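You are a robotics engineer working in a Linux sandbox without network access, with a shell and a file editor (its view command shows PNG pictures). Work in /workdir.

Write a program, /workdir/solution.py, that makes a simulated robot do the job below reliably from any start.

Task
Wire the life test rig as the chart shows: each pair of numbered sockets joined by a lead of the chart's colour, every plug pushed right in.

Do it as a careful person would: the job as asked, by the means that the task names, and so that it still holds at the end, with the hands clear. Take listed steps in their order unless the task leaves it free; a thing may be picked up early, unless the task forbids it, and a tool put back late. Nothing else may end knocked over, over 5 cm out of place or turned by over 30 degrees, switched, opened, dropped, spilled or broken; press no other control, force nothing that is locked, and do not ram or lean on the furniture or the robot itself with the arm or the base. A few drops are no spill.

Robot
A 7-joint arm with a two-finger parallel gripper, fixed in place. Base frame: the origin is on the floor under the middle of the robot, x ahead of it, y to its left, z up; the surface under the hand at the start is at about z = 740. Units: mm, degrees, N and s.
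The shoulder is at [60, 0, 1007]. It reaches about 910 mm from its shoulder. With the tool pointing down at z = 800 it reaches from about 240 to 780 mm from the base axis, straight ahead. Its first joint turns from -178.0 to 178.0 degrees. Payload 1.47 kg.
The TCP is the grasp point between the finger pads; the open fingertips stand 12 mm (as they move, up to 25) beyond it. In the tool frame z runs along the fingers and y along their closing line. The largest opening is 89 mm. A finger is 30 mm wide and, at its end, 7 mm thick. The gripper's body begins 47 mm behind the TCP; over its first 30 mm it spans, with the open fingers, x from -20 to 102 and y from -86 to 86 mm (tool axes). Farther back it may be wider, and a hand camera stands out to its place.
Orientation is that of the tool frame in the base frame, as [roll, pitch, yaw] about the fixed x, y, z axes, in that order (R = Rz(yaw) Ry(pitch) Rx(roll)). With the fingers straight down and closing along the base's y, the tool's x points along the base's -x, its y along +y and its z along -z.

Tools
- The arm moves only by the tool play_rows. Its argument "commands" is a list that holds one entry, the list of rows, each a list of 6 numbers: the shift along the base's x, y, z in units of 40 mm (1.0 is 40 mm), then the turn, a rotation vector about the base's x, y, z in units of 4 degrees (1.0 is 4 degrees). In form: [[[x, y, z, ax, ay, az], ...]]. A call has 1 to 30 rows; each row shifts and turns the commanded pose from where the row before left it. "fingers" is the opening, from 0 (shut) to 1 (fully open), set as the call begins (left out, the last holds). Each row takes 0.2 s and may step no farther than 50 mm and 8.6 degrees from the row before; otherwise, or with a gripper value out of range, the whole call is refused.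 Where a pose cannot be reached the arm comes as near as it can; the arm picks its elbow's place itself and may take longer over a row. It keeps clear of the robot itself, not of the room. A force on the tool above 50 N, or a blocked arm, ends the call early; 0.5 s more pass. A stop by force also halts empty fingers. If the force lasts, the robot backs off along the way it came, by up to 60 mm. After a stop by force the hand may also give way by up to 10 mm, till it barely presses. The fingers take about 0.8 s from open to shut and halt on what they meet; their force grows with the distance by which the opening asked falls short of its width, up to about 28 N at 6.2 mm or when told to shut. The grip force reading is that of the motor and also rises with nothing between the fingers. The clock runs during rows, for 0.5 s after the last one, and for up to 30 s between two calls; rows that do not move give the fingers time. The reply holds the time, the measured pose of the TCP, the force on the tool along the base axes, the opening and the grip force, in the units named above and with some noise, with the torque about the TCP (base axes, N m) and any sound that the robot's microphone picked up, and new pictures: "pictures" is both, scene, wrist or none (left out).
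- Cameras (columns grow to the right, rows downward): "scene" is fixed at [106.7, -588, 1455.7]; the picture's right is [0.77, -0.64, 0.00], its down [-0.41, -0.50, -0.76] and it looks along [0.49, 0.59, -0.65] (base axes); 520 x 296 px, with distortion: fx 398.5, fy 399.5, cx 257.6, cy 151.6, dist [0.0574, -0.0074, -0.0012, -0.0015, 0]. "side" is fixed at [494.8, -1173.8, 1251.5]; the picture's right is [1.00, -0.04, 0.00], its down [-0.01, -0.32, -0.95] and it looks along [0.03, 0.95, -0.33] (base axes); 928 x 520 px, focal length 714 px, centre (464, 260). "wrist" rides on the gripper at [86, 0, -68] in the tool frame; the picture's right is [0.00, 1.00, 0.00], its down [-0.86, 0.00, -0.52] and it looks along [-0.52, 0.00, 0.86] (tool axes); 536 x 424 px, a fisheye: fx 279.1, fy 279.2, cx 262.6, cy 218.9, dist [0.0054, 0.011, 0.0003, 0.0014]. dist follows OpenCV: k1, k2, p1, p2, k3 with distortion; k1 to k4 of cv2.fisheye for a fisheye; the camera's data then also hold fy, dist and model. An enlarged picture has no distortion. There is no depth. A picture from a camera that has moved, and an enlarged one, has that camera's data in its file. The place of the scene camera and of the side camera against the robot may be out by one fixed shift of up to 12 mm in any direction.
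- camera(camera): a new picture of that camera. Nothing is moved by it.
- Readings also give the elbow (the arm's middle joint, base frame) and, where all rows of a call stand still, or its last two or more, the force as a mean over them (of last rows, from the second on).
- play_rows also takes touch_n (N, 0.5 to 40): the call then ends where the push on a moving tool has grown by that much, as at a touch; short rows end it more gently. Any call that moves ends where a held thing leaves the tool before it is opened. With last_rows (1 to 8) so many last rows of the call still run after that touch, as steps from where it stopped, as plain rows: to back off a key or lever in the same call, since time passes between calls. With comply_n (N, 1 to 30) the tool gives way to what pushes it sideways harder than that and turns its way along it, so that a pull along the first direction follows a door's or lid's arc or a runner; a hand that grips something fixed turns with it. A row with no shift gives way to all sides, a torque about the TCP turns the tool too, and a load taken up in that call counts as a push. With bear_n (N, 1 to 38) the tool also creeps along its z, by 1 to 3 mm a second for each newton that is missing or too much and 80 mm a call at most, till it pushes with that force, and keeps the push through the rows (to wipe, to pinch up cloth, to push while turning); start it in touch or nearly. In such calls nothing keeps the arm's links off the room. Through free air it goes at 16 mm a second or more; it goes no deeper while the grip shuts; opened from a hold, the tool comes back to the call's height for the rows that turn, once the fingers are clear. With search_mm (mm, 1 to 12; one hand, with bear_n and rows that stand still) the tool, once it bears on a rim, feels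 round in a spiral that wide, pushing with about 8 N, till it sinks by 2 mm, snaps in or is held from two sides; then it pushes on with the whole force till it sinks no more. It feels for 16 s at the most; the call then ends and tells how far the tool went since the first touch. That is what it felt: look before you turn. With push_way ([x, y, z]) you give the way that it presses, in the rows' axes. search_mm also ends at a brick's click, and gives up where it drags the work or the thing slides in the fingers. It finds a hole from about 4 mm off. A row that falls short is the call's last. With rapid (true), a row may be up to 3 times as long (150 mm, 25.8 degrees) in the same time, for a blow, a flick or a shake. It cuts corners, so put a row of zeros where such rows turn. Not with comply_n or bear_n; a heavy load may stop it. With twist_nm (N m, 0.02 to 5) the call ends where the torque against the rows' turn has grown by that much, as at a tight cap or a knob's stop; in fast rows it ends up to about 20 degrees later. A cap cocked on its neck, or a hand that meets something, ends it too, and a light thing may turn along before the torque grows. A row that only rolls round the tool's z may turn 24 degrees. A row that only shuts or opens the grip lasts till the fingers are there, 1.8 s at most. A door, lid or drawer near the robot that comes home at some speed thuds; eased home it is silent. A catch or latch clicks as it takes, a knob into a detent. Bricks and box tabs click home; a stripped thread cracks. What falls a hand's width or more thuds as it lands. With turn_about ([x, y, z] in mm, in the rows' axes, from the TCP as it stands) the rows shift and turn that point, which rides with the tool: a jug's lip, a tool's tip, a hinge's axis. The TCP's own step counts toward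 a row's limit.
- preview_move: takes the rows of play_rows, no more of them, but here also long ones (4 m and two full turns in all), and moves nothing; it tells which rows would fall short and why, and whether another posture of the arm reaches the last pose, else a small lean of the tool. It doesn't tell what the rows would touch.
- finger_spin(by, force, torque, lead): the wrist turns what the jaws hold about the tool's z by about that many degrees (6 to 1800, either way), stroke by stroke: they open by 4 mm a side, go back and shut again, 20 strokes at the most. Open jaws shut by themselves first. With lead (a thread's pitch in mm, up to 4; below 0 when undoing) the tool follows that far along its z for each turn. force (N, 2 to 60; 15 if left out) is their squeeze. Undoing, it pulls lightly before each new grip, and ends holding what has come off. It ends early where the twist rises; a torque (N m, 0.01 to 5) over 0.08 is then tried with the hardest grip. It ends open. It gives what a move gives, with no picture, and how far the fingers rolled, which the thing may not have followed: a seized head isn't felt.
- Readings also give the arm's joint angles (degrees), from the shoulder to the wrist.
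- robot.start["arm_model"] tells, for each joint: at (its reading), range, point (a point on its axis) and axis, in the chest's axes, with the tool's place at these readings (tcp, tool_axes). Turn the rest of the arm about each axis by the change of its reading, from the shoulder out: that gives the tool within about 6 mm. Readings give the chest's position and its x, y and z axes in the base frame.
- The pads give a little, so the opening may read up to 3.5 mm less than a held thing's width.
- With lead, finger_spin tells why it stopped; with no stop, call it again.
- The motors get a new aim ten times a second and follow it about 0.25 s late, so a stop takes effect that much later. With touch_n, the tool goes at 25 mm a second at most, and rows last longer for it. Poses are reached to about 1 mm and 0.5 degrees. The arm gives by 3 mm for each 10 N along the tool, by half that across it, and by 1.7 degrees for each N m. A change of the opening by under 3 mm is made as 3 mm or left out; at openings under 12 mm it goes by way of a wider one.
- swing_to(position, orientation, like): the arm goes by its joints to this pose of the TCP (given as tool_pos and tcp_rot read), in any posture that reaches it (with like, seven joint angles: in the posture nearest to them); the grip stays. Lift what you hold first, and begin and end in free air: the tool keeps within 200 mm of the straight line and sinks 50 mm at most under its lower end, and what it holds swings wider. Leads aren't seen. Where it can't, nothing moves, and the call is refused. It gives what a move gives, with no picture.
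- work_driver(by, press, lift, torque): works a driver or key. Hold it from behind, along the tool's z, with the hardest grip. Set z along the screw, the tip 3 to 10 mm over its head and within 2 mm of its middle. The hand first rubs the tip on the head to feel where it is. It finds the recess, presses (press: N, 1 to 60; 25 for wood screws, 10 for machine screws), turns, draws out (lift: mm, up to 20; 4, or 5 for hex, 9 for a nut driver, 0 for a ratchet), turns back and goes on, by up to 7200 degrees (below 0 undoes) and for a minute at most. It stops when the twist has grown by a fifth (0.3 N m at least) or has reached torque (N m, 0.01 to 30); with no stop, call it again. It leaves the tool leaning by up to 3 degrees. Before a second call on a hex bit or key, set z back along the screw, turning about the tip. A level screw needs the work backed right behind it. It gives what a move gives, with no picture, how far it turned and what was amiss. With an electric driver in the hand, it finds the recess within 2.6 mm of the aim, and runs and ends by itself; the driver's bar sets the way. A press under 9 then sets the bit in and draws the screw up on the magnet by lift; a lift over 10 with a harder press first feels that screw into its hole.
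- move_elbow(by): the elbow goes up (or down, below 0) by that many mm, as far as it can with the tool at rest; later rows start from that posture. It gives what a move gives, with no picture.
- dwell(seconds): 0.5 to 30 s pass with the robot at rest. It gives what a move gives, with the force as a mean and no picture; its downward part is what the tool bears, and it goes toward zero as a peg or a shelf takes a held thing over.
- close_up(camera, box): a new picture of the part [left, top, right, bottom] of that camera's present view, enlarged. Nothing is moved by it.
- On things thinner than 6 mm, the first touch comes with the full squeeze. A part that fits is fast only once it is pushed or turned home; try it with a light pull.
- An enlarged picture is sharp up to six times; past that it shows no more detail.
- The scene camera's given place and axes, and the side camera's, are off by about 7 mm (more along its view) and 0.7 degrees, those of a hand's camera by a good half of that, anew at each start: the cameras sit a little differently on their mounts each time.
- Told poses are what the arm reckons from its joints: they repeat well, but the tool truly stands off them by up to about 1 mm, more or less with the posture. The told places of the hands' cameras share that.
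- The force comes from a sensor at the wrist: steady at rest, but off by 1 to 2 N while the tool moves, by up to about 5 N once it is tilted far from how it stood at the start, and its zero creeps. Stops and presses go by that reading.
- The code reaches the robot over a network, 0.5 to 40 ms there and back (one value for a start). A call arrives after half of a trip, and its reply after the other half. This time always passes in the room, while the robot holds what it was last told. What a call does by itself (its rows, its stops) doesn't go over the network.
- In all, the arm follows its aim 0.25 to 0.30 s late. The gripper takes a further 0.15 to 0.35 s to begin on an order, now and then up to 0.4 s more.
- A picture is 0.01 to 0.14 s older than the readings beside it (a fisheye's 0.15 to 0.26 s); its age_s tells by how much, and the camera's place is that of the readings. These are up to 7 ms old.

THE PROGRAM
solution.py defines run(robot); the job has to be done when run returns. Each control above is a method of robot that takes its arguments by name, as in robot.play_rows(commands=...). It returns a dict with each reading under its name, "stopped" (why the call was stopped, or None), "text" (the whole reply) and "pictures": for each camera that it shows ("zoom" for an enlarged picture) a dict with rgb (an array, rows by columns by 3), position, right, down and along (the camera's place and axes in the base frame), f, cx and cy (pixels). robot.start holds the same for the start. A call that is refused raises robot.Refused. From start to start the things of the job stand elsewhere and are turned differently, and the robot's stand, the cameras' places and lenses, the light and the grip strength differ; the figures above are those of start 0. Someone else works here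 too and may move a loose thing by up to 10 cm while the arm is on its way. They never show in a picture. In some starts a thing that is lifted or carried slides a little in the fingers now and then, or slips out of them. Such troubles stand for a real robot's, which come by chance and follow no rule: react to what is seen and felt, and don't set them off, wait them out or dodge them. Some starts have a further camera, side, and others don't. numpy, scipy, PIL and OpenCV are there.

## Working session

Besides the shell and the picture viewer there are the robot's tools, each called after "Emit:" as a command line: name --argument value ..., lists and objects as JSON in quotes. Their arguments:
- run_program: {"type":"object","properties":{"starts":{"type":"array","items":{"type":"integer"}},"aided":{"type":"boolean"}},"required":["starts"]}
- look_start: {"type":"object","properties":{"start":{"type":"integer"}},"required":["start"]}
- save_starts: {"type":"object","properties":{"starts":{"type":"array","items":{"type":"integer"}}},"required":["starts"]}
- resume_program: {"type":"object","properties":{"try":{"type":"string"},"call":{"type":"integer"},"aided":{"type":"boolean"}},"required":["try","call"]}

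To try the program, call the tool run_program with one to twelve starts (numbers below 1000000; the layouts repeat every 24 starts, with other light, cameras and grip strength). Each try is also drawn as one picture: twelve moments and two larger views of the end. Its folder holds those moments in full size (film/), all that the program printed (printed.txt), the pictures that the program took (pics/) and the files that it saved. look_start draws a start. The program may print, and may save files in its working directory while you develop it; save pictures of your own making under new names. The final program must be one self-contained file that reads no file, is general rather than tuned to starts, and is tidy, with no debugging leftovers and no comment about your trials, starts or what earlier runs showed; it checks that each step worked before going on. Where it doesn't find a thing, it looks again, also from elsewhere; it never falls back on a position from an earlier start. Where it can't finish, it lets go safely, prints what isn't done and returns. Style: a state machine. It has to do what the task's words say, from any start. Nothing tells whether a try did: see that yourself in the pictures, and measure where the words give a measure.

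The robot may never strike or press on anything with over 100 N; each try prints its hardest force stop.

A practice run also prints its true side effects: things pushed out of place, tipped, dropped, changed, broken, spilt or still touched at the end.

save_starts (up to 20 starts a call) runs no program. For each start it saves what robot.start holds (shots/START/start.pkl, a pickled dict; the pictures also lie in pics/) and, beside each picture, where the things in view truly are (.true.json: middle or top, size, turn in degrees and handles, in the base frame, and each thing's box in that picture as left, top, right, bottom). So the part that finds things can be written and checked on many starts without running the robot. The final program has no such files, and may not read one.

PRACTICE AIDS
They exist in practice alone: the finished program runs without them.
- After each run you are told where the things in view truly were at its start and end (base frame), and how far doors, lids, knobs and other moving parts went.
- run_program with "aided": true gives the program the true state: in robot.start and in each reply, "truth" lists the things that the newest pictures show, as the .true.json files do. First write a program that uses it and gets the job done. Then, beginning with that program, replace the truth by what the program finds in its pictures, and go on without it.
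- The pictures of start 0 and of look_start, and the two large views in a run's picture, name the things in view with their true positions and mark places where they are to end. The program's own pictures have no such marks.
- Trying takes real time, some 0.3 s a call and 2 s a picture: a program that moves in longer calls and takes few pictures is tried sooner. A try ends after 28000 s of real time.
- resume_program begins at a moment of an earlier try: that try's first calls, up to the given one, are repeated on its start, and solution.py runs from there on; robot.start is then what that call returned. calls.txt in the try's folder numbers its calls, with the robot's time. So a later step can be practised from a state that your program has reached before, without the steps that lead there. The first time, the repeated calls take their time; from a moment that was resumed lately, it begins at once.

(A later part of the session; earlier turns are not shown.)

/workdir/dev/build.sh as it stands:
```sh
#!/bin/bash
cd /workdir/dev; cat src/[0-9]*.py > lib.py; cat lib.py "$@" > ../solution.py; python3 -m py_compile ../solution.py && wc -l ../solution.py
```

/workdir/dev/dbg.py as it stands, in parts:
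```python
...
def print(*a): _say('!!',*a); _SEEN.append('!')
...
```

Emit:
run_program --starts '[5016,5017,5018,5019,5020,5021,5022,5023,5024,5025,5026,5027]'

```text
start 5016: the program ran to its end; ended at 1034 s after 509 calls; force stops 0; side effects: none; picture: runs/028_start5016/film.png
truly, at the start (base frame, mm): red test lead middle [555.0, 446.0, 743.0]; red plug middle [536.0, 346.0, 746.0], turned -178.0 degrees; red plug middle [582.0, 348.0, 746.0], turned -178.0 degrees; red test lead middle [736.0, -84.0, 743.0]; red plug middle [686.0, 6.0, 746.0], turned 16.0 degrees; red plug middle [730.0, 18.0, 746.0], turned 16.0 degrees; red test lead middle [688.0, -314.0, 743.0]; red plug middle [632.0, -229.0, 746.0], turned 20.0 degrees; red plug middle [676.0, -213.0, 746.0], turned 20.0 degrees; yellow test lead middle [630.0, 428.0, 743.0]; yellow plug middle [661.0, 330.0, 746.0], turned -150.0 degrees; yellow plug middle [700.0, 353.0, 746.0], turned -150.0 degrees; yellow test lead middle [592.0, -147.0, 743.0]; yellow plug middle [601.0, -44.0, 746.0], turned -26.0 degrees; yellow plug middle [643.0, -64.0, 746.0], turned -26.0 degrees; yellow test lead middle [768.0, -307.0, 743.0]
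truly, at the end (base frame, mm): red test lead middle [364.0, 169.0, 748.0]; red plug middle [433.0, 259.0, 762.0], turned -84.0 degrees; red plug middle [451.0, 92.0, 762.0], turned -83.0 degrees; red test lead middle [369.0, -24.0, 749.0]; red plug middle [456.0, 50.0, 762.0], turned -84.0 degrees; red plug middle [469.0, -75.0, 762.0], turned -84.0 degrees; red test lead middle [388.0, -190.0, 750.0]; red plug middle [473.0, -117.0, 762.0], turned -84.0 degrees; red plug middle [488.0, -242.0, 762.0], turned -84.0 degrees; yellow test lead middle [378.0, -108.0, 749.0]; yellow plug middle [478.0, -159.0, 762.0], turned -84.0 degrees; yellow plug middle [465.0, -34.0, 762.0], turned -84.0 degrees; yellow test lead middle [394.0, -260.0, 748.0]; yellow plug middle [483.0, -201.0, 762.0], turned -84.0 degrees; yellow plug middle [493.0, -284.0, 762.0], turned -84.0 degrees; yellow test lead middle [398.0, 75.0, 752.0]
All leads are wired as the chart shows.

start 5017: the program ran to its end; ended at 1045 s after 506 calls; force stops 0; side effects: none; picture: runs/028_start5017/film.png
truly, at the start (base frame, mm): red test lead middle [577.0, 461.0, 743.0]; red plug middle [566.0, 359.0, 746.0], turned -173.0 degrees; red plug middle [612.0, 365.0, 746.0], turned -173.0 degrees; red test lead middle [658.0, -118.0, 743.0]; red plug middle [621.0, -23.0, 746.0], turned 8.0 degrees; red plug middle [667.0, -17.0, 746.0], turned 8.0 degrees; red test lead middle [608.0, -314.0, 743.0]; red plug middle [588.0, -216.0, 746.0], turned -5.0 degrees; red plug middle [634.0, -220.0, 746.0], turned -5.0 degrees; yellow test lead middle [704.0, 422.0, 743.0]; yellow plug middle [653.0, 333.0, 746.0], turned 163.0 degrees; yellow plug middle [697.0, 320.0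, 746.0], turned 163.0 degrees; yellow test lead middle [587.0, -52.0, 747.0]; yellow plug middle [579.0, 48.0, 746.0], turned -11.0 degrees; yellow plug middle [625.0, 40.0, 747.0], turned -11.0 degrees; yellow test lead middle [697.0, -259.0, 743.0]
truly, at the end (base frame, mm): red test lead middle [387.0, 57.0, 752.0]; red plug middle [448.0, 107.0, 762.0], turned -90.0 degrees; red plug middle [448.0, -19.0, 762.0], turned -90.0 degrees; red test lead middle [361.0, 233.0, 750.0]; red plug middle [450.0, 317.0, 762.0], turned -90.0 degrees; red plug middle [449.0, 149.0, 762.0], turned -90.0 degrees; red test lead middle [355.0, -128.0, 749.0]; red plug middle [447.0, -61.0, 762.0], turned -90.0 degrees; red plug middle [446.0, -187.0, 762.0], turned -91.0 degrees; yellow test lead middle [350.0, -187.0, 749.0]; yellow plug middle [446.0, -229.0, 762.0], turned -90.0 degrees; yellow plug middle [447.0, -145.0, 762.0], turned -90.0 degrees; yellow test lead middle [355.0, 126.0, 750.0]; yellow plug middle [448.0, 191.0, 762.0], turned -90.0 degrees; yellow plug middle [448.0, 65.0, 762.0], turned -90.0 degrees; yellow test lead middle [353.0, -40.0, 749.0]
All leads are wired as the chart shows.

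start 5018: the program ran to its end; ended at 1099 s after 535 calls; force stops 0; side effects: none; picture: runs/028_start5018/film.png
truly, at the start (base frame, mm): red test lead middle [579.0, 447.0, 743.0]; red plug middle [538.0, 354.0, 746.0], turned 169.0 degrees; red plug middle [583.0, 345.0, 746.0], turned 169.0 degrees; red test lead middle [759.0, -122.0, 743.0]; red plug middle [693.0, -50.0, 746.0], turned 38.0 degrees; red plug middle [729.0, -22.0, 746.0], turned 38.0 degrees; red test lead middle [602.0, -282.0, 743.0]; red plug middle [599.0, -180.0, 746.0], turned -11.0 degrees; red plug middle [644.0, -189.0, 746.0], turned -12.0 degrees; yellow test lead middle [682.0, 470.0, 743.0]; yellow plug middle [625.0, 386.0, 746.0], turned 159.0 degrees; yellow plug middle [668.0, 369.0, 746.0], turned 159.0 degrees; yellow test lead middle [599.0, -113.0, 743.0]; yellow plug middle [595.0, -11.0, 746.0], turned -11.0 degrees; yellow plug middle [641.0, -19.0, 746.0], turned -11.0 degrees; yellow test lead middle [707.0, -310.0, 743.0]
truly, at the end (base frame, mm): red test lead middle [353.0, 191.0, 751.0]; red plug middle [419.0, 272.0, 762.0], turned -83.0 degrees; red plug middle [439.0, 105.0, 762.0], turned -83.0 degrees; red test lead middle [357.0, -4.0, 750.0]; red plug middle [444.0, 63.0, 762.0], turned -83.0 degrees; red plug middle [458.0, -62.0, 762.0], turned -83.0 degrees; red test lead middle [378.0, -178.0, 750.0]; red plug middle [463.0, -104.0, 762.0], turned -83.0 degrees; red plug middle [479.0, -229.0, 762.0], turned -83.0 degrees; yellow test lead middle [348.0, 69.0, 749.0]; yellow plug middle [449.0, 21.0, 762.0], turned -83.0 degrees; yellow plug middle [433.0, 146.0, 762.0], turned -83.0 degrees; yellow test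 lead middle [368.0, -96.0, 749.0]; yellow plug middle [453.0, -20.0, 762.0], turned -83.0 degrees; yellow plug middle [469.0, -145.0, 762.0], turned -83.0 degrees; yellow test lead middle [382.0, -238.0, 749.0]
All leads are wired as the chart shows.

start 5019: the program ran to its end; ended at 954 s after 474 calls; force stops 0; side effects: none; picture: runs/028_start5019/film.png
truly, at the start (base frame, mm): red test lead middle [567.0, 423.0, 744.0]; red plug middle [580.0, 321.0, 746.0], turned -160.0 degrees; red plug middle [623.0, 338.0, 747.0], turned -160.0 degrees; red test lead middle [705.0, -141.0, 743.0]; red plug middle [687.0, -41.0, 746.0], turned -3.0 degrees; red plug middle [733.0, -43.0, 746.0], turned -3.0 degrees; red test lead middle [648.0, -309.0, 743.0]; red plug middle [607.0, -216.0, 746.0], turned 11.0 degrees; red plug middle [652.0, -207.0, 746.0], turned 11.0 degrees; yellow test lead middle [607.0, 354.0, 743.0]; yellow plug middle [611.0, 251.0, 746.0], turned -165.0 degrees; yellow plug middle [655.0, 264.0, 746.0], turned -165.0 degrees; yellow test lead middle [579.0, -144.0, 743.0]; yellow plug middle [587.0, -40.0, 746.0], turned -25.0 degrees; yellow plug middle [629.0, -60.0, 746.0], turned -25.0 degrees; yellow test lead middle [699.0, -370.0, 744.0]
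truly, at the end (base frame, mm): red test lead middle [374.0, 162.0, 748.0]; red plug middle [447.0, 246.0, 762.0], turned -87.0 degrees; red plug middle [456.0, 78.0, 762.0], turned -87.0 degrees; red test lead middle [374.0, -199.0, 750.0]; red plug middle [466.0, -132.0, 762.0], turned -87.0 degrees; red plug middle [471.0, -258.0, 762.0], turned -87.0 degrees; red test lead middle [367.0, -32.0, 750.0]; red plug middle [458.0, 36.0, 762.0], turned -87.0 degrees; red plug middle [463.0, -90.0, 762.0], turned -87.0 degrees; yellow test lead middle [362.0, 51.0, 751.0]; yellow plug middle [460.0, -6.0, 762.0], turned -87.0 degrees; yellow plug middle [453.0, 120.0, 762.0], turned -86.0 degrees; yellow test lead middle [377.0, -270.0, 748.0]; yellow plug middle [470.0, -216.0, 762.0], turned -87.0 degrees; yellow plug middle [474.0, -300.0, 762.0], turned -87.0 degrees; yellow test lead middle [371.0, -117.0, 749.0]
All leads are wired as the chart shows.

start 5020: the program ran to its end; ended at 1027 s after 506 calls; force stops 0; side effects: none; picture: runs/028_start5020/film.png
truly, at the start (base frame, mm): red test lead middle [600.0, 362.0, 743.0]; red plug middle [603.0, 260.0, 746.0], turned -165.0 degrees; red plug middle [647.0, 271.0, 746.0], turned -165.0 degrees; red test lead middle [731.0, -181.0, 743.0]; red plug middle [679.0, -93.0, 746.0], turned 18.0 degrees; red plug middle [722.0, -79.0, 746.0], turned 18.0 degrees; red test lead middle [647.0, -328.0, 743.0]; red plug middle [580.0, -252.0, 746.0], turned 28.0 degrees; red plug middle [620.0, -230.0, 746.0], turned 28.0 degrees; yellow test lead middle [703.0, 404.0, 743.0]; yellow plug middle [701.0, 302.0, 746.0], turned -168.0 degrees; yellow plug middle [746.0, 312.0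, 746.0], turned -168.0 degrees; yellow test lead middle [605.0, -158.0, 743.0]; yellow plug middle [593.0, -57.0, 746.0], turned -6.0 degrees; yellow plug middle [638.0, -62.0, 746.0], turned -6.0 degrees; yellow test lead middle [691.0, -344.0, 744.0]
truly, at the end (base frame, mm): red test lead middle [378.0, 168.0, 752.0]; red plug middle [455.0, 242.0, 762.0], turned -90.0 degrees; red plug middle [456.0, 74.0, 762.0], turned -90.0 degrees; red test lead middle [360.0, -31.0, 749.0]; red plug middle [455.0, 32.0, 762.0], turned -90.0 degrees; red plug middle [454.0, -94.0, 762.0], turned -90.0 degrees; red test lead middle [361.0, -199.0, 750.0]; red plug middle [455.0, -136.0, 762.0], turned -90.0 degrees; red plug middle [455.0, -262.0, 762.0], turned -90.0 degrees; yellow test lead middle [361.0, 50.0, 749.0]; yellow plug middle [456.0, -10.0, 762.0], turned -90.0 degrees; yellow plug middle [455.0, 116.0, 762.0], turned -90.0 degrees; yellow test lead middle [362.0, -115.0, 749.0]; yellow plug middle [456.0, -52.0, 762.0], turned -90.0 degrees; yellow plug middle [455.0, -178.0, 762.0], turned -90.0 degrees; yellow test lead middle [358.0, -260.0, 748.0]
All leads are wired as the chart shows.

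start 5021: the program ran to its end; ended at 1011 s after 495 calls; force stops 0; side effects: none; picture: runs/028_start5021/film.png
truly, at the start (base frame, mm): red test lead middle [633.0, 429.0, 743.0]; red plug middle [570.0, 350.0, 746.0], turned 154.0 degrees; red plug middle [611.0, 330.0, 746.0], turned 154.0 degrees; red test lead middle [721.0, -131.0, 743.0]; red plug middle [681.0, -45.0, 746.0], turned 22.0 degrees; red plug middle [723.0, -28.0, 746.0], turned 22.0 degrees; red test lead middle [652.0, -353.0, 743.0]; red plug middle [615.0, -258.0, 746.0], turned 8.0 degrees; red plug middle [661.0, -251.0, 746.0], turned 8.0 degrees; yellow test lead middle [704.0, 405.0, 743.0]; yellow plug middle [662.0, 312.0, 746.0], turned 169.0 degrees; yellow plug middle [707.0, 303.0, 746.0], turned 169.0 degrees; yellow test lead middle [588.0, -155.0, 743.0]; yellow plug middle [580.0, -54.0, 746.0], turned -8.0 degrees; yellow plug middle [625.0, -60.0, 746.0], turned -8.0 degrees; yellow test lead middle [796.0, -272.0, 743.0]
truly, at the end (base frame, mm): red test lead middle [400.0, -10.0, 752.0]; red plug middle [449.0, 48.0, 762.0], turned -87.0 degrees; red plug middle [456.0, -78.0, 762.0], turned -87.0 degrees; red test lead middle [381.0, 181.0, 752.0]; red plug middle [446.0, 90.0, 762.0], turned -87.0 degrees; red plug middle [435.0, 257.0, 762.0], turned -87.0 degrees; red test lead middle [369.0, -189.0, 749.0]; red plug middle [459.0, -120.0, 762.0], turned -87.0 degrees; red plug middle [466.0, -246.0, 762.0], turned -87.0 degrees; yellow test lead middle [364.0, -107.0, 749.0]; yellow plug middle [461.0, -162.0, 762.0], turned -87.0 degrees; yellow plug middle [454.0, -36.0, 762.0], turned -87.0 degrees; yellow test lead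 middle [370.0, -251.0, 749.0]; yellow plug middle [464.0, -204.0, 762.0], turned -87.0 degrees; yellow plug middle [469.0, -288.0, 762.0], turned -87.0 degrees; yellow test lead middle [399.0, 78.0, 748.0]
All leads are wired as the chart shows.

start 5022: the program ran to its end; ended at 1434 s after 707 calls; force stops 0; side effects: none; picture: runs/028_start5022/film.png
truly, at the start (base frame, mm): red test lead middle [595.0, 416.0, 743.0]; red plug middle [572.0, 317.0, 746.0], turned -180.0 degrees; red plug middle [618.0, 317.0, 746.0], turned -180.0 degrees; red test lead middle [700.0, -136.0, 743.0]; red plug middle [671.0, -40.0, 746.0], turned 5.0 degrees; red plug middle [717.0, -37.0, 746.0], turned 5.0 degrees; red test lead middle [558.0, -240.0, 743.0]; red plug middle [563.0, -139.0, 746.0], turned -16.0 degrees; red plug middle [607.0, -151.0, 746.0], turned -16.0 degrees; yellow test lead middle [664.0, 432.0, 743.0]; yellow plug middle [678.0, 330.0, 746.0], turned -159.0 degrees; yellow plug middle [721.0, 347.0, 746.0], turned -159.0 degrees; yellow test lead middle [587.0, -77.0, 743.0]; yellow plug middle [583.0, 25.0, 746.0], turned -11.0 degrees; yellow plug middle [629.0, 16.0, 746.0], turned -11.0 degrees; yellow test lead middle [708.0, -302.0, 743.0]
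truly, at the end (base frame, mm): red test lead middle [384.0, 65.0, 752.0]; red plug middle [445.0, 114.0, 762.0], turned -91.0 degrees; red plug middle [445.0, -12.0, 762.0], turned -91.0 degrees; red test lead middle [358.0, 246.0, 751.0]; red plug middle [448.0, 324.0, 762.0], turned -91.0 degrees; red plug middle [446.0, 156.0, 762.0], turned -91.0 degrees; red test lead middle [349.0, -117.0, 750.0]; red plug middle [443.0, -54.0, 762.0], turned -90.0 degrees; red plug middle [442.0, -180.0, 762.0], turned -91.0 degrees; yellow test lead middle [347.0, -179.0, 749.0]; yellow plug middle [443.0, -222.0, 762.0], turned -91.0 degrees; yellow plug middle [444.0, -138.0, 762.0], turned -91.0 degrees; yellow test lead middle [351.0, -34.0, 749.0]; yellow plug middle [446.0, 30.0, 762.0], turned -91.0 degrees; yellow plug middle [444.0, -96.0, 762.0], turned -91.0 degrees; yellow test lead middle [352.0, 137.0, 748.0]
bring_plug: the plug has slid in the fingers
bring_plug: the plug has slid in the fingers
bring_plug: the plug has slid in the fingers
bring_plug: the plug has slid in the fingers
bring_plug: the plug has slid in the fingers
bring_plug: the plug has slid in the fingers
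All leads are wired as the chart shows.

start 5023: the program ran to its end; ended at 1118 s after 545 calls; force stops 0; side effects: none; picture: runs/028_start5023/film.png
truly, at the start (base frame, mm): red test lead middle [606.0, 364.0, 743.0]; red plug middle [585.0, 267.0, 746.0], turned 174.0 degrees; red plug middle [631.0, 263.0, 746.0], turned 175.0 degrees; red test lead middle [601.0, -190.0, 743.0]; red plug middle [564.0, -92.0, 746.0], turned -1.0 degrees; red plug middle [610.0, -93.0, 746.0], turned -1.0 degrees; red test lead middle [578.0, -350.0, 743.0]; red plug middle [588.0, -249.0, 746.0], turned -19.0 degrees; red plug middle [632.0, -263.0, 746.0], turned -18.0 degrees; yellow test lead middle [550.0, 445.0, 743.0]; yellow plug middle [560.0, 343.0, 746.0], turned -161.0 degrees; yellow plug middle [604.0, 358.0, 747.0], turned -161.0 degrees; yellow test lead middle [610.0, -112.0, 743.0]; yellow plug middle [589.0, -13.0, 746.0], turned -1.0 degrees; yellow plug middle [635.0, -13.0, 746.0], turned -1.0 degrees; yellow test lead middle [747.0, -316.0, 743.0]
truly, at the end (base frame, mm): red test lead middle [365.0, 164.0, 750.0]; red plug middle [439.0, 246.0, 762.0], turned -89.0 degrees; red plug middle [444.0, 78.0, 762.0], turned -89.0 degrees; red test lead middle [354.0, -203.0, 750.0]; red plug middle [447.0, -132.0, 762.0], turned -89.0 degrees; red plug middle [449.0, -258.0, 762.0], turned -89.0 degrees; red test lead middle [351.0, -30.0, 750.0]; red plug middle [443.0, 36.0, 762.0], turned -89.0 degrees; red plug middle [446.0, -90.0, 762.0], turned -89.0 degrees; yellow test lead middle [349.0, 53.0, 749.0]; yellow plug middle [444.0, -6.0, 762.0], turned -89.0 degrees; yellow plug middle [442.0, 120.0, 762.0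], turned -89.0 degrees; yellow test lead middle [352.0, -113.0, 749.0]; yellow plug middle [445.0, -48.0, 762.0], turned -89.0 degrees; yellow plug middle [448.0, -174.0, 762.0], turned -89.0 degrees; yellow test lead middle [352.0, -258.0, 749.0]
insert: the pin doesn't find socket 4
bring_plug: the plug has slid in the fingers
All leads are wired as the chart shows.

start 5024: the program ran to its end; ended at 991 s after 472 calls; force stops 0; side effects: none; picture: runs/028_start5024/film.png
truly, at the start (base frame, mm): red test lead middle [729.0, 359.0, 743.0]; red plug middle [653.0, 295.0, 746.0], turned 145.0 degrees; red plug middle [687.0, 263.0, 746.0], turned 146.0 degrees; red test lead middle [670.0, -196.0, 743.0]; red plug middle [698.0, -97.0, 746.0], turned -29.0 degrees; red plug middle [738.0, -120.0, 746.0], turned -29.0 degrees; red test lead middle [590.0, -357.0, 743.0]; red plug middle [592.0, -255.0, 746.0], turned -14.0 degrees; red plug middle [636.0, -266.0, 746.0], turned -14.0 degrees; yellow test lead middle [762.0, 365.0, 744.0]; yellow plug middle [731.0, 268.0, 747.0], turned 176.0 degrees; yellow plug middle [777.0, 264.0, 746.0], turned 176.0 degrees; yellow test lead middle [605.0, -201.0, 744.0]; yellow plug middle [593.0, -105.0, 746.0], turned -2.0 degrees; yellow plug middle [639.0, -107.0, 746.0], turned -2.0 degrees; yellow test lead middle [812.0, -323.0, 743.0]
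truly, at the end (base frame, mm): red test lead middle [426.0, 197.0, 748.0]; red plug middle [502.0, 266.0, 762.0], turned -95.0 degrees; red plug middle [490.0, 98.0, 762.0], turned -94.0 degrees; red test lead middle [387.0, 1.0, 749.0]; red plug middle [487.0, 56.0, 762.0], turned -94.0 degrees; red plug middle [476.0, -69.0, 762.0], turned -95.0 degrees; red test lead middle [375.0, -168.0, 750.0]; red plug middle [473.0, -111.0, 762.0], turned -94.0 degrees; red plug middle [464.0, -236.0, 762.0], turned -95.0 degrees; yellow test lead middle [368.0, -230.0, 748.0]; yellow plug middle [461.0, -278.0, 762.0], turned -95.0 degrees; yellow plug middle [467.0, -195.0, 762.0], turned -95.0 degrees; yellow test lead middle [383.0, -80.0, 749.0]; yellow plug middle [480.0, -27.0, 762.0], turned -94.0 degrees; yellow plug middle [471.0, -153.0, 762.0], turned -95.0 degrees; yellow test lead middle [431.0, 95.0, 752.0]
All leads are wired as the chart shows.

start 5025: the program ran to its end; ended at 1198 s after 621 calls; force stops 0; side effects: none; picture: runs/028_start5025/film.png
truly, at the start (base frame, mm): red test lead middle [624.0, 382.0, 743.0]; red plug middle [612.0, 281.0, 746.0], turned -174.0 degrees; red plug middle [658.0, 286.0, 746.0], turned -174.0 degrees; red test lead middle [714.0, -181.0, 743.0]; red plug middle [690.0, -81.0, 746.0], turned 0.0 degrees; red plug middle [736.0, -81.0, 746.0], turned 0.0 degrees; red test lead middle [568.0, -351.0, 743.0]; red plug middle [586.0, -251.0, 746.0], turned -24.0 degrees; red plug middle [628.0, -269.0, 746.0], turned -24.0 degrees; yellow test lead middle [697.0, 341.0, 743.0]; yellow plug middle [720.0, 241.0, 746.0], turned -154.0 degrees; yellow plug middle [761.0, 261.0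, 746.0], turned -154.0 degrees; yellow test lead middle [591.0, -179.0, 743.0]; yellow plug middle [575.0, -78.0, 746.0], turned -4.0 degrees; yellow plug middle [621.0, -82.0, 746.0], turned -4.0 degrees; yellow test lead middle [743.0, -405.0, 743.0]
truly, at the end (base frame, mm): red test lead middle [409.0, 165.0, 751.0]; red plug middle [490.0, 231.0, 762.0], turned -95.0 degrees; red plug middle [473.0, 64.0, 762.0], turned -95.0 degrees; red test lead middle [371.0, -33.0, 749.0]; red plug middle [471.0, 22.0, 762.0], turned -95.0 degrees; red plug middle [459.0, -103.0, 762.0], turned -95.0 degrees; red test lead middle [355.0, -200.0, 750.0]; red plug middle [454.0, -145.0, 762.0], turned -95.0 degrees; red plug middle [443.0, -270.0, 762.0], turned -95.0 degrees; yellow test lead middle [347.0, -261.0, 749.0]; yellow plug middle [439.0, -312.0, 762.0], turned -95.0 degrees; yellow plug middle [447.0, -229.0, 762.0], turned -95.0 degrees; yellow test lead middle [363.0, -116.0, 750.0]; yellow plug middle [463.0, -61.0, 762.0], turned -96.0 degrees; yellow plug middle [451.0, -187.0, 762.0], turned -96.0 degrees; yellow test lead middle [378.0, 50.0, 749.0]
read_chart: the chart can't be read
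read_chart: the chart can't be read
read_chart: the chart can't be read
calibrate: the views of the sockets don't agree
All leads are wired as the chart shows.

start 5026: the program ran to its end; ended at 1026 s after 503 calls; force stops 0; side effects: none; picture: runs/028_start5026/film.png
truly, at the start (base frame, mm): red test lead middle [562.0, 462.0, 743.0]; red plug middle [588.0, 361.0, 746.0], turned -145.0 degrees; red plug middle [626.0, 387.0, 746.0], turned -145.0 degrees; red test lead middle [746.0, -30.0, 743.0]; red plug middle [705.0, 64.0, 746.0], turned 11.0 degrees; red plug middle [750.0, 72.0, 746.0], turned 11.0 degrees; red test lead middle [681.0, -238.0, 743.0]; red plug middle [626.0, -157.0, 746.0], turned 31.0 degrees; red plug middle [667.0, -134.0, 746.0], turned 28.0 degrees; yellow test lead middle [725.0, 474.0, 743.0]; yellow plug middle [726.0, 372.0, 746.0], turned -166.0 degrees; yellow plug middle [771.0, 382.0, 746.0], turned -166.0 degrees; yellow test lead middle [609.0, -97.0, 743.0]; yellow plug middle [607.0, 4.0, 746.0], turned -12.0 degrees; yellow plug middle [653.0, -3.0, 746.0], turned -11.0 degrees; yellow test lead middle [739.0, -306.0, 743.0]
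truly, at the end (base frame, mm): red test lead middle [401.0, 241.0, 750.0]; red plug middle [471.0, 317.0, 762.0], turned -87.0 degrees; red plug middle [479.0, 149.0, 762.0], turned -87.0 degrees; red test lead middle [391.0, 39.0, 750.0]; red plug middle [482.0, 107.0, 762.0], turned -87.0 degrees; red plug middle [488.0, -19.0, 762.0], turned -87.0 degrees; red test lead middle [400.0, -123.0, 750.0]; red plug middle [491.0, -61.0, 762.0], turned -87.0 degrees; red plug middle [497.0, -187.0, 762.0], turned -87.0 degrees; yellow test lead middle [388.0, 119.0, 749.0]; yellow plug middle [484.0, 65.0, 762.0], turned -87.0 degrees; yellow plug middle [478.0, 191.0, 762.0], turned -87.0 degrees; yellow test lead middle [395.0, -46.0, 750.0]; yellow plug middle [485.0, 23.0, 762.0], turned -87.0 degrees; yellow plug middle [493.0, -103.0, 762.0], turned -87.0 degrees; yellow test lead middle [401.0, -191.0, 748.0]
All leads are wired as the chart shows.

start 5027: the program ran to its end; ended at 1036 s after 534 calls; force stops 0; side effects: none; picture: runs/028_start5027/film.png
truly, at the start (base frame, mm): red test lead middle [704.0, -135.0, 743.0]; red plug middle [690.0, -233.0, 746.0], turned 165.0 degrees; red test lead middle [407.0, -602.0, 743.0]; red plug middle [462.0, -515.0, 746.0], turned -45.0 degrees; red plug middle [494.0, -548.0, 746.0], turned -45.0 degrees; red test lead middle [200.0, -667.0, 743.0]; red plug middle [254.0, -580.0, 746.0], turned -44.0 degrees; red plug middle [286.0, -612.0, 746.0], turned -44.0 degrees; yellow test lead middle [804.0, -199.0, 743.0]; yellow plug middle [733.0, -273.0, 746.0], turned 149.0 degrees; yellow plug middle [773.0, -296.0, 746.0], turned 149.0 degrees; yellow test lead middle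 [304.0, -560.0, 743.0]; yellow plug middle [367.0, -487.0, 746.0], turned -73.0 degrees; yellow plug middle [380.0, -531.0, 746.0], turned -73.0 degrees; yellow test lead middle [290.0, -749.0, 743.0]; yellow plug middle [305.0, -648.0, 746.0], turned -22.0 degrees
truly, at the end (base frame, mm): red test lead middle [432.0, -148.0, 751.0]; red plug middle [533.0, -154.0, 762.0], turned -138.0 degrees; red plug middle [409.0, -268.0, 762.0], turned -138.0 degrees; red test lead middle [266.0, -268.0, 749.0]; red plug middle [377.0, -295.0, 762.0], turned -138.0 degrees; red plug middle [284.0, -380.0, 762.0], turned -138.0 degrees; red test lead middle [143.0, -381.0, 750.0]; red plug middle [253.0, -408.0, 762.0], turned -138.0 degrees; red plug middle [159.0, -492.0, 762.0], turned -138.0 degrees; yellow test lead middle [94.0, -420.0, 749.0]; yellow plug middle [128.0, -520.0, 762.0], turned -138.0 degrees; yellow plug middle [190.0, -464.0, 762.0], turned -138.0 degrees; yellow test lead middle [197.0, -342.0, 749.0]; yellow plug middle [314.0, -351.0, 762.0], turned -138.0 degrees; yellow plug middle [221.0, -435.0, 762.0], turned -138.0 degrees; yellow test lead middle [328.0, -213.0, 749.0]
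All leads are wired as the chart shows.
```

```bash
cd /workdir; ls runs/028_start5022 runs/028_start5022/film; ls runs/028_start5022/pics | wc -l; ls runs/028_start5022/pics | head -20; python3 -c "
from PIL import Image
import glob
for f in sorted(glob.glob('runs/028_start5022/film/*'))[-3:]: print(f, Image.open(f).size)
print(Image.open('runs/028_start5022/film.png').size)"; cat dev/dbg.py; df -h . | tail -1
```

```text
runs/028_start5022:
calls.txt
film
film.png
pics
printed.txt
solution.py

runs/028_start5022/film:
00_0s.png
01_41s.png
02_106s.png
03_152s.png
04_222s.png
05_310s.png
06_495s.png
07_692s.png
08_856s.png
09_1002s.png
10_1251s.png
11_1434s.png
252
000_scene.json
000_scene.png
000_side.json
000_side.png
000_wrist.json
000_wrist.png
004_wrist.json
004_wrist.png
005_wrist.json
005_wrist.png
007_wrist.json
007_wrist.png
010_wrist.json
010_wrist.png
012_wrist.json
012_wrist.png
015_wrist.json
015_wrist.png
017_wrist.json
017_wrist.png
runs/028_start5022/film/09_1002s.png (640, 400)
runs/028_start5022/film/10_1251s.png (640, 400)
runs/028_start5022/film/11_1434s.png (640, 400)
(1280, 1000)


# ======== development hooks
import pickle as _pk, time as _tm, functools as _ft
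np.set_printoptions(precision=1,suppress=True,linewidth=200,legacy='1.25')
_LOG=[]; _OUT=[]; _SEEN=[]; _print=print
def _say(*a): _OUT.append(' '.join(str(x) for x in a))
def print(*a): _say('!!',*a); _SEEN.append('!')
_KEEP=('table','grip','link','links','chart_foot','taken','home','misses','setbacks','socket','side','rest_pose')
class _Rob:
    def __init__(s,r): s._r=r; s.start=r.start; s.Refused=r.Refused; s.n=0; s.job=None
    def __getattr__(s,k):
        f=getattr(s._r,k)
        def g(**kw):
            r=f(**kw); s.n+=1; j=s.job
            e=dict(n=s.n,call=k,kw=kw,state=getattr(j,'_state',''),reply={a:b for a,b in r.items() if a!='pictures'},
                   pics={c:{a:b for a,b in p.items() if a!='rgb'} for c,p in r.get('pictures',{}).items()},
                   frame=(j.arm.frame.origin,j.arm.frame.yaw),mount=j.arm.mount,hand=j.arm.true_pose,
                   job=_pk.loads(_pk.dumps({a:getattr(j,a,None) for a in _KEEP})),hold=dict(vars(j.hold)) if getattr(j,'hold',None) else None)
            _LOG.append(e)
            if (r.get('stopped') or r.get('heard')) and e['state']!='touch_table': _say('   #%d'%s.n,(r.get('stopped') or '')[8:70],'|',r.get('heard'),r.get('the tool went since the first touch',''),r.get('ft_force',''))
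            return r
        return g
def _spy(name,fmt):
    f=globals()[name]
    def g(*a):
        r=f(*a); t=fmt(a,r)
        if t: _say('  ',t)
        return r
    globals()[name]=g
_spy('fit_held_plug',lambda a,r:(r is None or abs(r[0][0]-6)>2 or r[1] or a[4]>13.6) and f'grip seen {r and r[0]} droop {r and round(r[1],1)} exp {a[3]} w {a[4]}')
_GAPS=[]
_spy('plug_gap',lambda a,r:_GAPS.append((a[2],r)))
def _wrap(name):
    f=getattr(Job,name)
    @_ft.wraps(f)
    def g(job):
        a=job.arm; rob=a.robot; n=rob.n; job._state=name; x=''; _GAPS.clear(); _SEEN.append(name)
        try: return f(job)
        finally:
            h=getattr(job,'hold',None)
            if name in('choose_link','find_second_plug','look_closely','find_other_hold') and h:
                pl=job.plan_grasp(h) if name!='unplug' else None; x=f'{job.link} {"plug" if h.is_plug else "CABLE"} {h.place[:2]} h={h.heading:.0f} d={h.doubt:.1f} clut={h.clutter} top={h.on_top} roll={pl and pl[1][4]}'
            if name=='grasp': x=f'w={a.width} z={a.true_pose[2]:.1f}'
            if name in('insert','push_home'): x=f'{job.socket} at {a.true_pose-(job.seated if name=="insert" else socket_pose(job.socket,SHOULDER_GRIP))} Fmax {min(np.array(e["reply"]["ft_force"])@a.frame.axes[:,0] for e in _LOG[n-rob.n:] if "ft_force" in e["reply"]):.0f}'
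            if name in('grasp','insert'): x+=f' J {np.round(a.reply["joint angles"]).astype(int)[[0,2,6]]}'
            if _GAPS: x='gaps '+' '.join(f'{k}:{g}' for k,g in sorted(_GAPS,key=lambda t:t[0]))
            if name=='touch_table': x=f'{a.frame.origin} {a.frame.yaw:.2f} {a.mount}'
            _say(f'#{n+1}-{rob.n} t={a.reply["time_s"]:.0f} {name} {x}')
    setattr(Job,name,g)
for _n in 'find_rig find_sockets calibrate touch_table read_chart survey choose_link find_second_plug find_other_hold look_closely grasp carry_lead bring_plug put_down unplug insert push_home withdraw inspect_plug recover park'.split(): _wrap(_n)
def _go(job):
    t0=_tm.time()
    try: job.run()
    finally:
        open('trace.txt','w').write('\n'.join(_OUT)); _pk.dump(_LOG,open('calls.pkl','wb')); c=Counter(_SEEN)
        _print('home',len(job.home),{k:c[k] for k in('drop','find_other_hold','unplug','put_down','push_home','inspect_plug','recover') if c[k]},'real %.0f s'%(_tm.time()-t0))
def run(robot):
    rob=_Rob(robot); job=Job(rob); rob.job=job; _go(job)
/dev/vda        252G  4.1G   78G   5% /
```

View /workdir/runs/028_start5022/film.png

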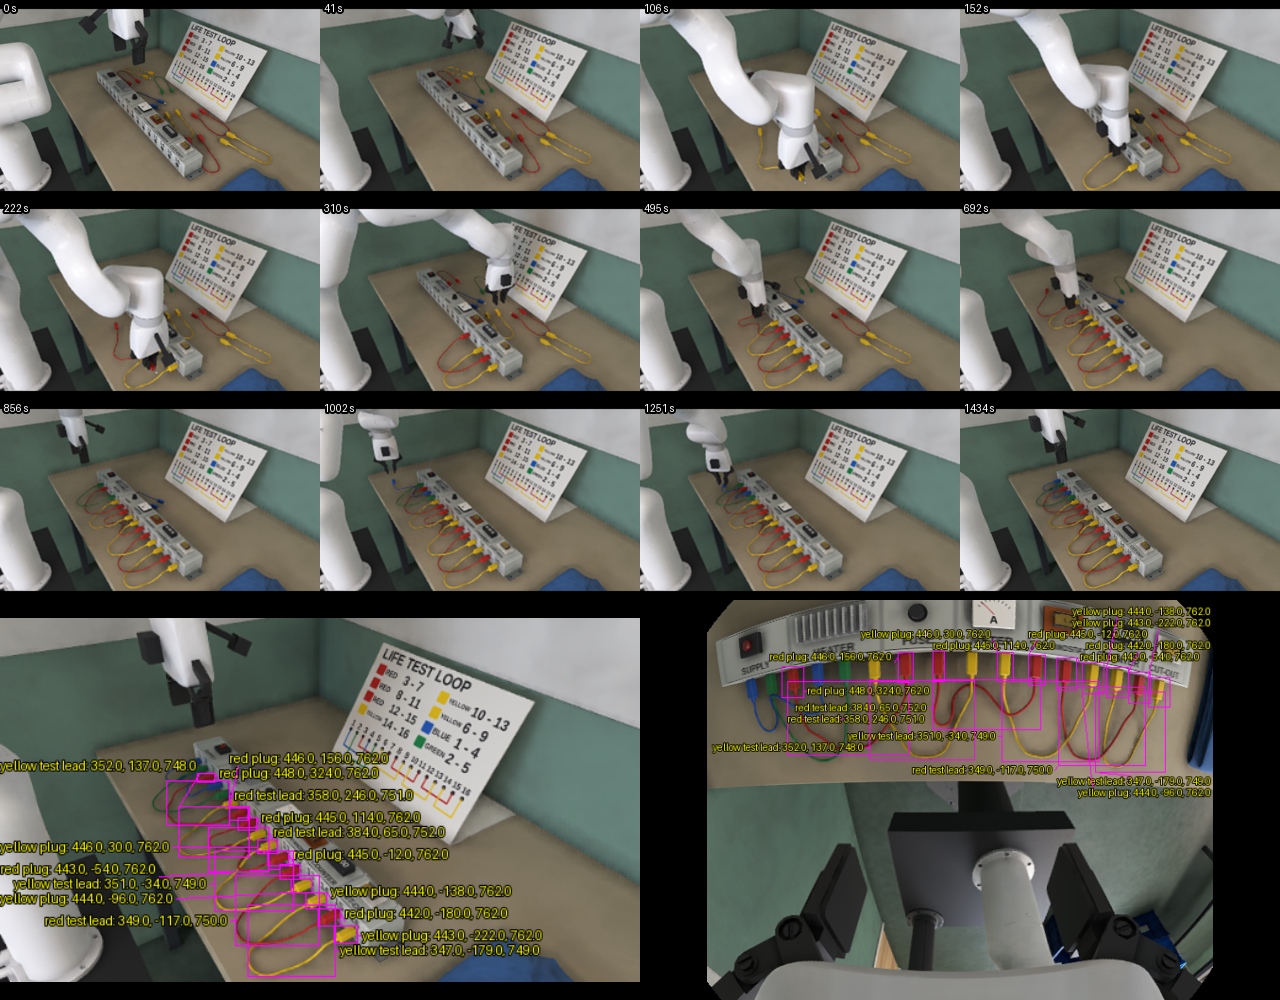

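```bash
cd /workdir; cat > dev/zm.py <<'EOF'
import sys,glob,cv2,numpy as np
# zm.py out pattern lo hi cols size
out,pat,lo,hi,cols,size=sys.argv[1:7]; lo,hi,cols,size=map(int,(lo,hi,cols,size))
fs=[f for f in sorted(glob.glob(pat)) if lo<=int(f.split('/')[-1].split('_')[0])<=hi]
ims=[]
for f in fs:
    im=cv2.imread(f); im=cv2.resize(im,(size,int(size*im.shape[0]/im.shape[1])),interpolation=cv2.INTER_AREA)
    cv2.putText(im,f.split('/')[-3][-4:]+':'+f.split('/')[-1].split('_')[0],(3,14),0,0.5,(0,255,255),1); ims.append(im)
while len(ims)%cols: ims.append(ims[0]*0)
cv2.imwrite(out,np.vstack([np.hstack(ims[i:i+cols]) for i in range(0,len(ims),cols)])); print(len(fs))
EOF
ls runs/028_start5022/pics/*zoom.png | xargs -n1 basename | tr '\n' ' '; python3 dev/zm.py /tmp/z.png 'runs/028_start5022/pics/*zoom.png' 0 9999 6 210; head -c 600 runs/028_start5022/calls.txt
```

```text
062_zoom.png 088_zoom.png 132_zoom.png 157_zoom.png 193_zoom.png 217_zoom.png 253_zoom.png 274_zoom.png 307_zoom.png 331_zoom.png 369_zoom.png 390_zoom.png 422_zoom.png 444_zoom.png 480_zoom.png 519_zoom.png 540_zoom.png 569_zoom.png 591_zoom.png 614_zoom.png 644_zoom.png 670_zoom.png 692_zoom.png 722_zoom.png 745_zoom.png 25
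1 6.8 s swing_to
2 7.8 s play_rows
3 7.8 s camera
4 7.8 s camera
5 10.4 s play_rows
6 10.4 s camera
7 13.4 s play_rows
8 13.4 s camera
9 16.8 s play_rows
10 16.8 s camera
11 22.6 s play_rows
12 22.6 s camera
13 25.9 s play_rows
14 25.9 s camera
15 28.9 s play_rows
16 28.9 s camera
17 32.1 s play_rows
18 35.5 s play_rows
19 37.1 s play_rows
20 40.9 s play_rows
21 40.9 s camera
22 42.7 s play_rows
23 42.7 s camera
24 47.2 s swing_to
25 48.5 s play_rows
26 49.9 s play_rows
27 49.9 s camera
28 53.1 s play_rows
29 54.4 s play_rows
30 54.4 s camera
31 56.8 s play_rows
32 58.2 s play_rows
33 58.2 s c
```

View /tmp/z.png

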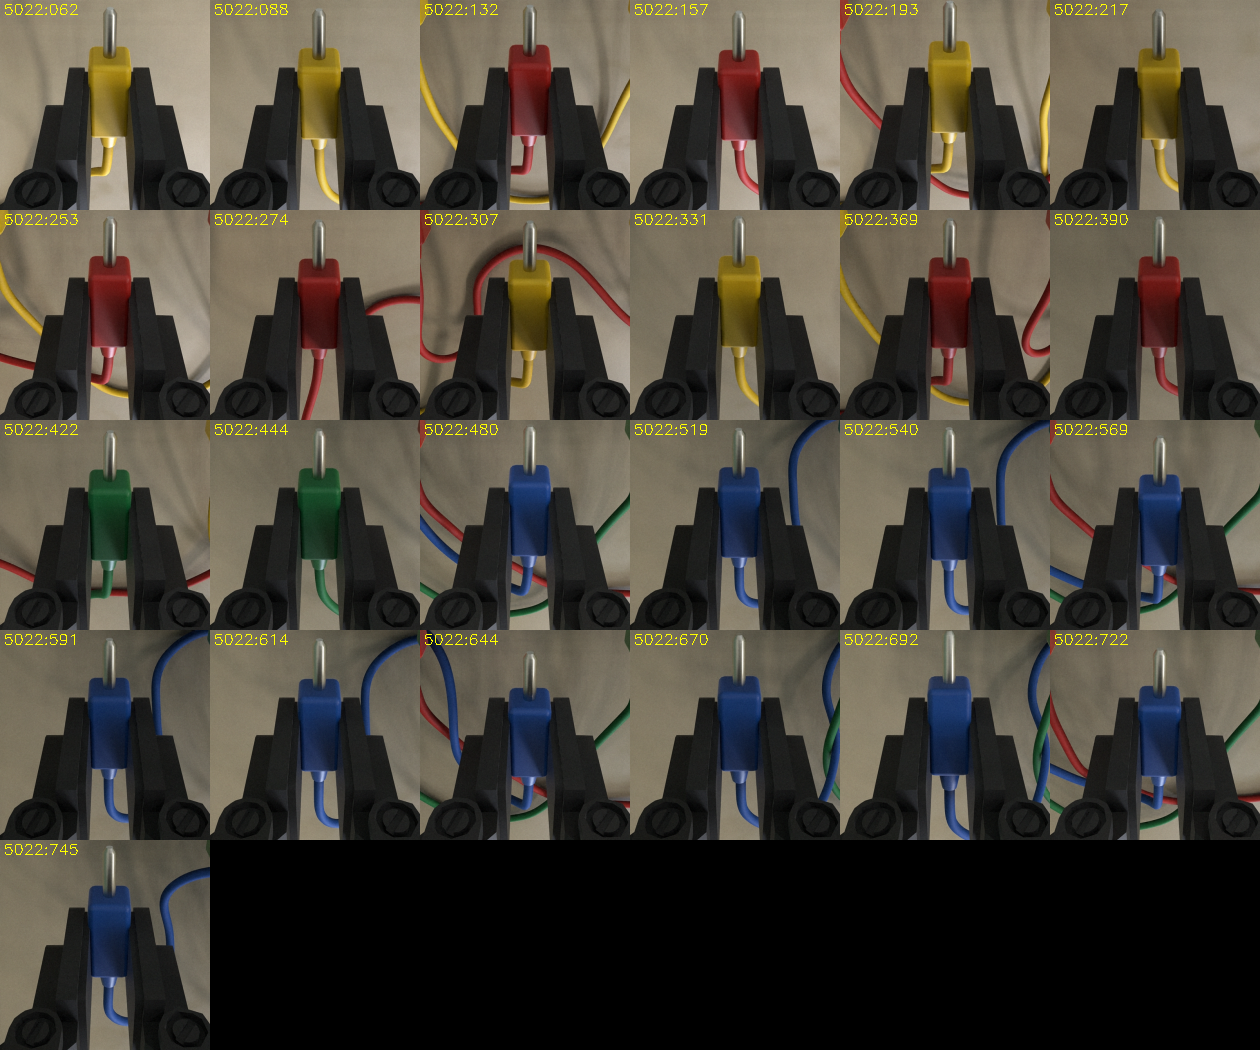

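```bash
cd /workdir/dev; cp -r src src_v6; cp ../solution.py clean_v6.py; ./build.sh dbg.py
```

```text
1350 ../solution.py
```

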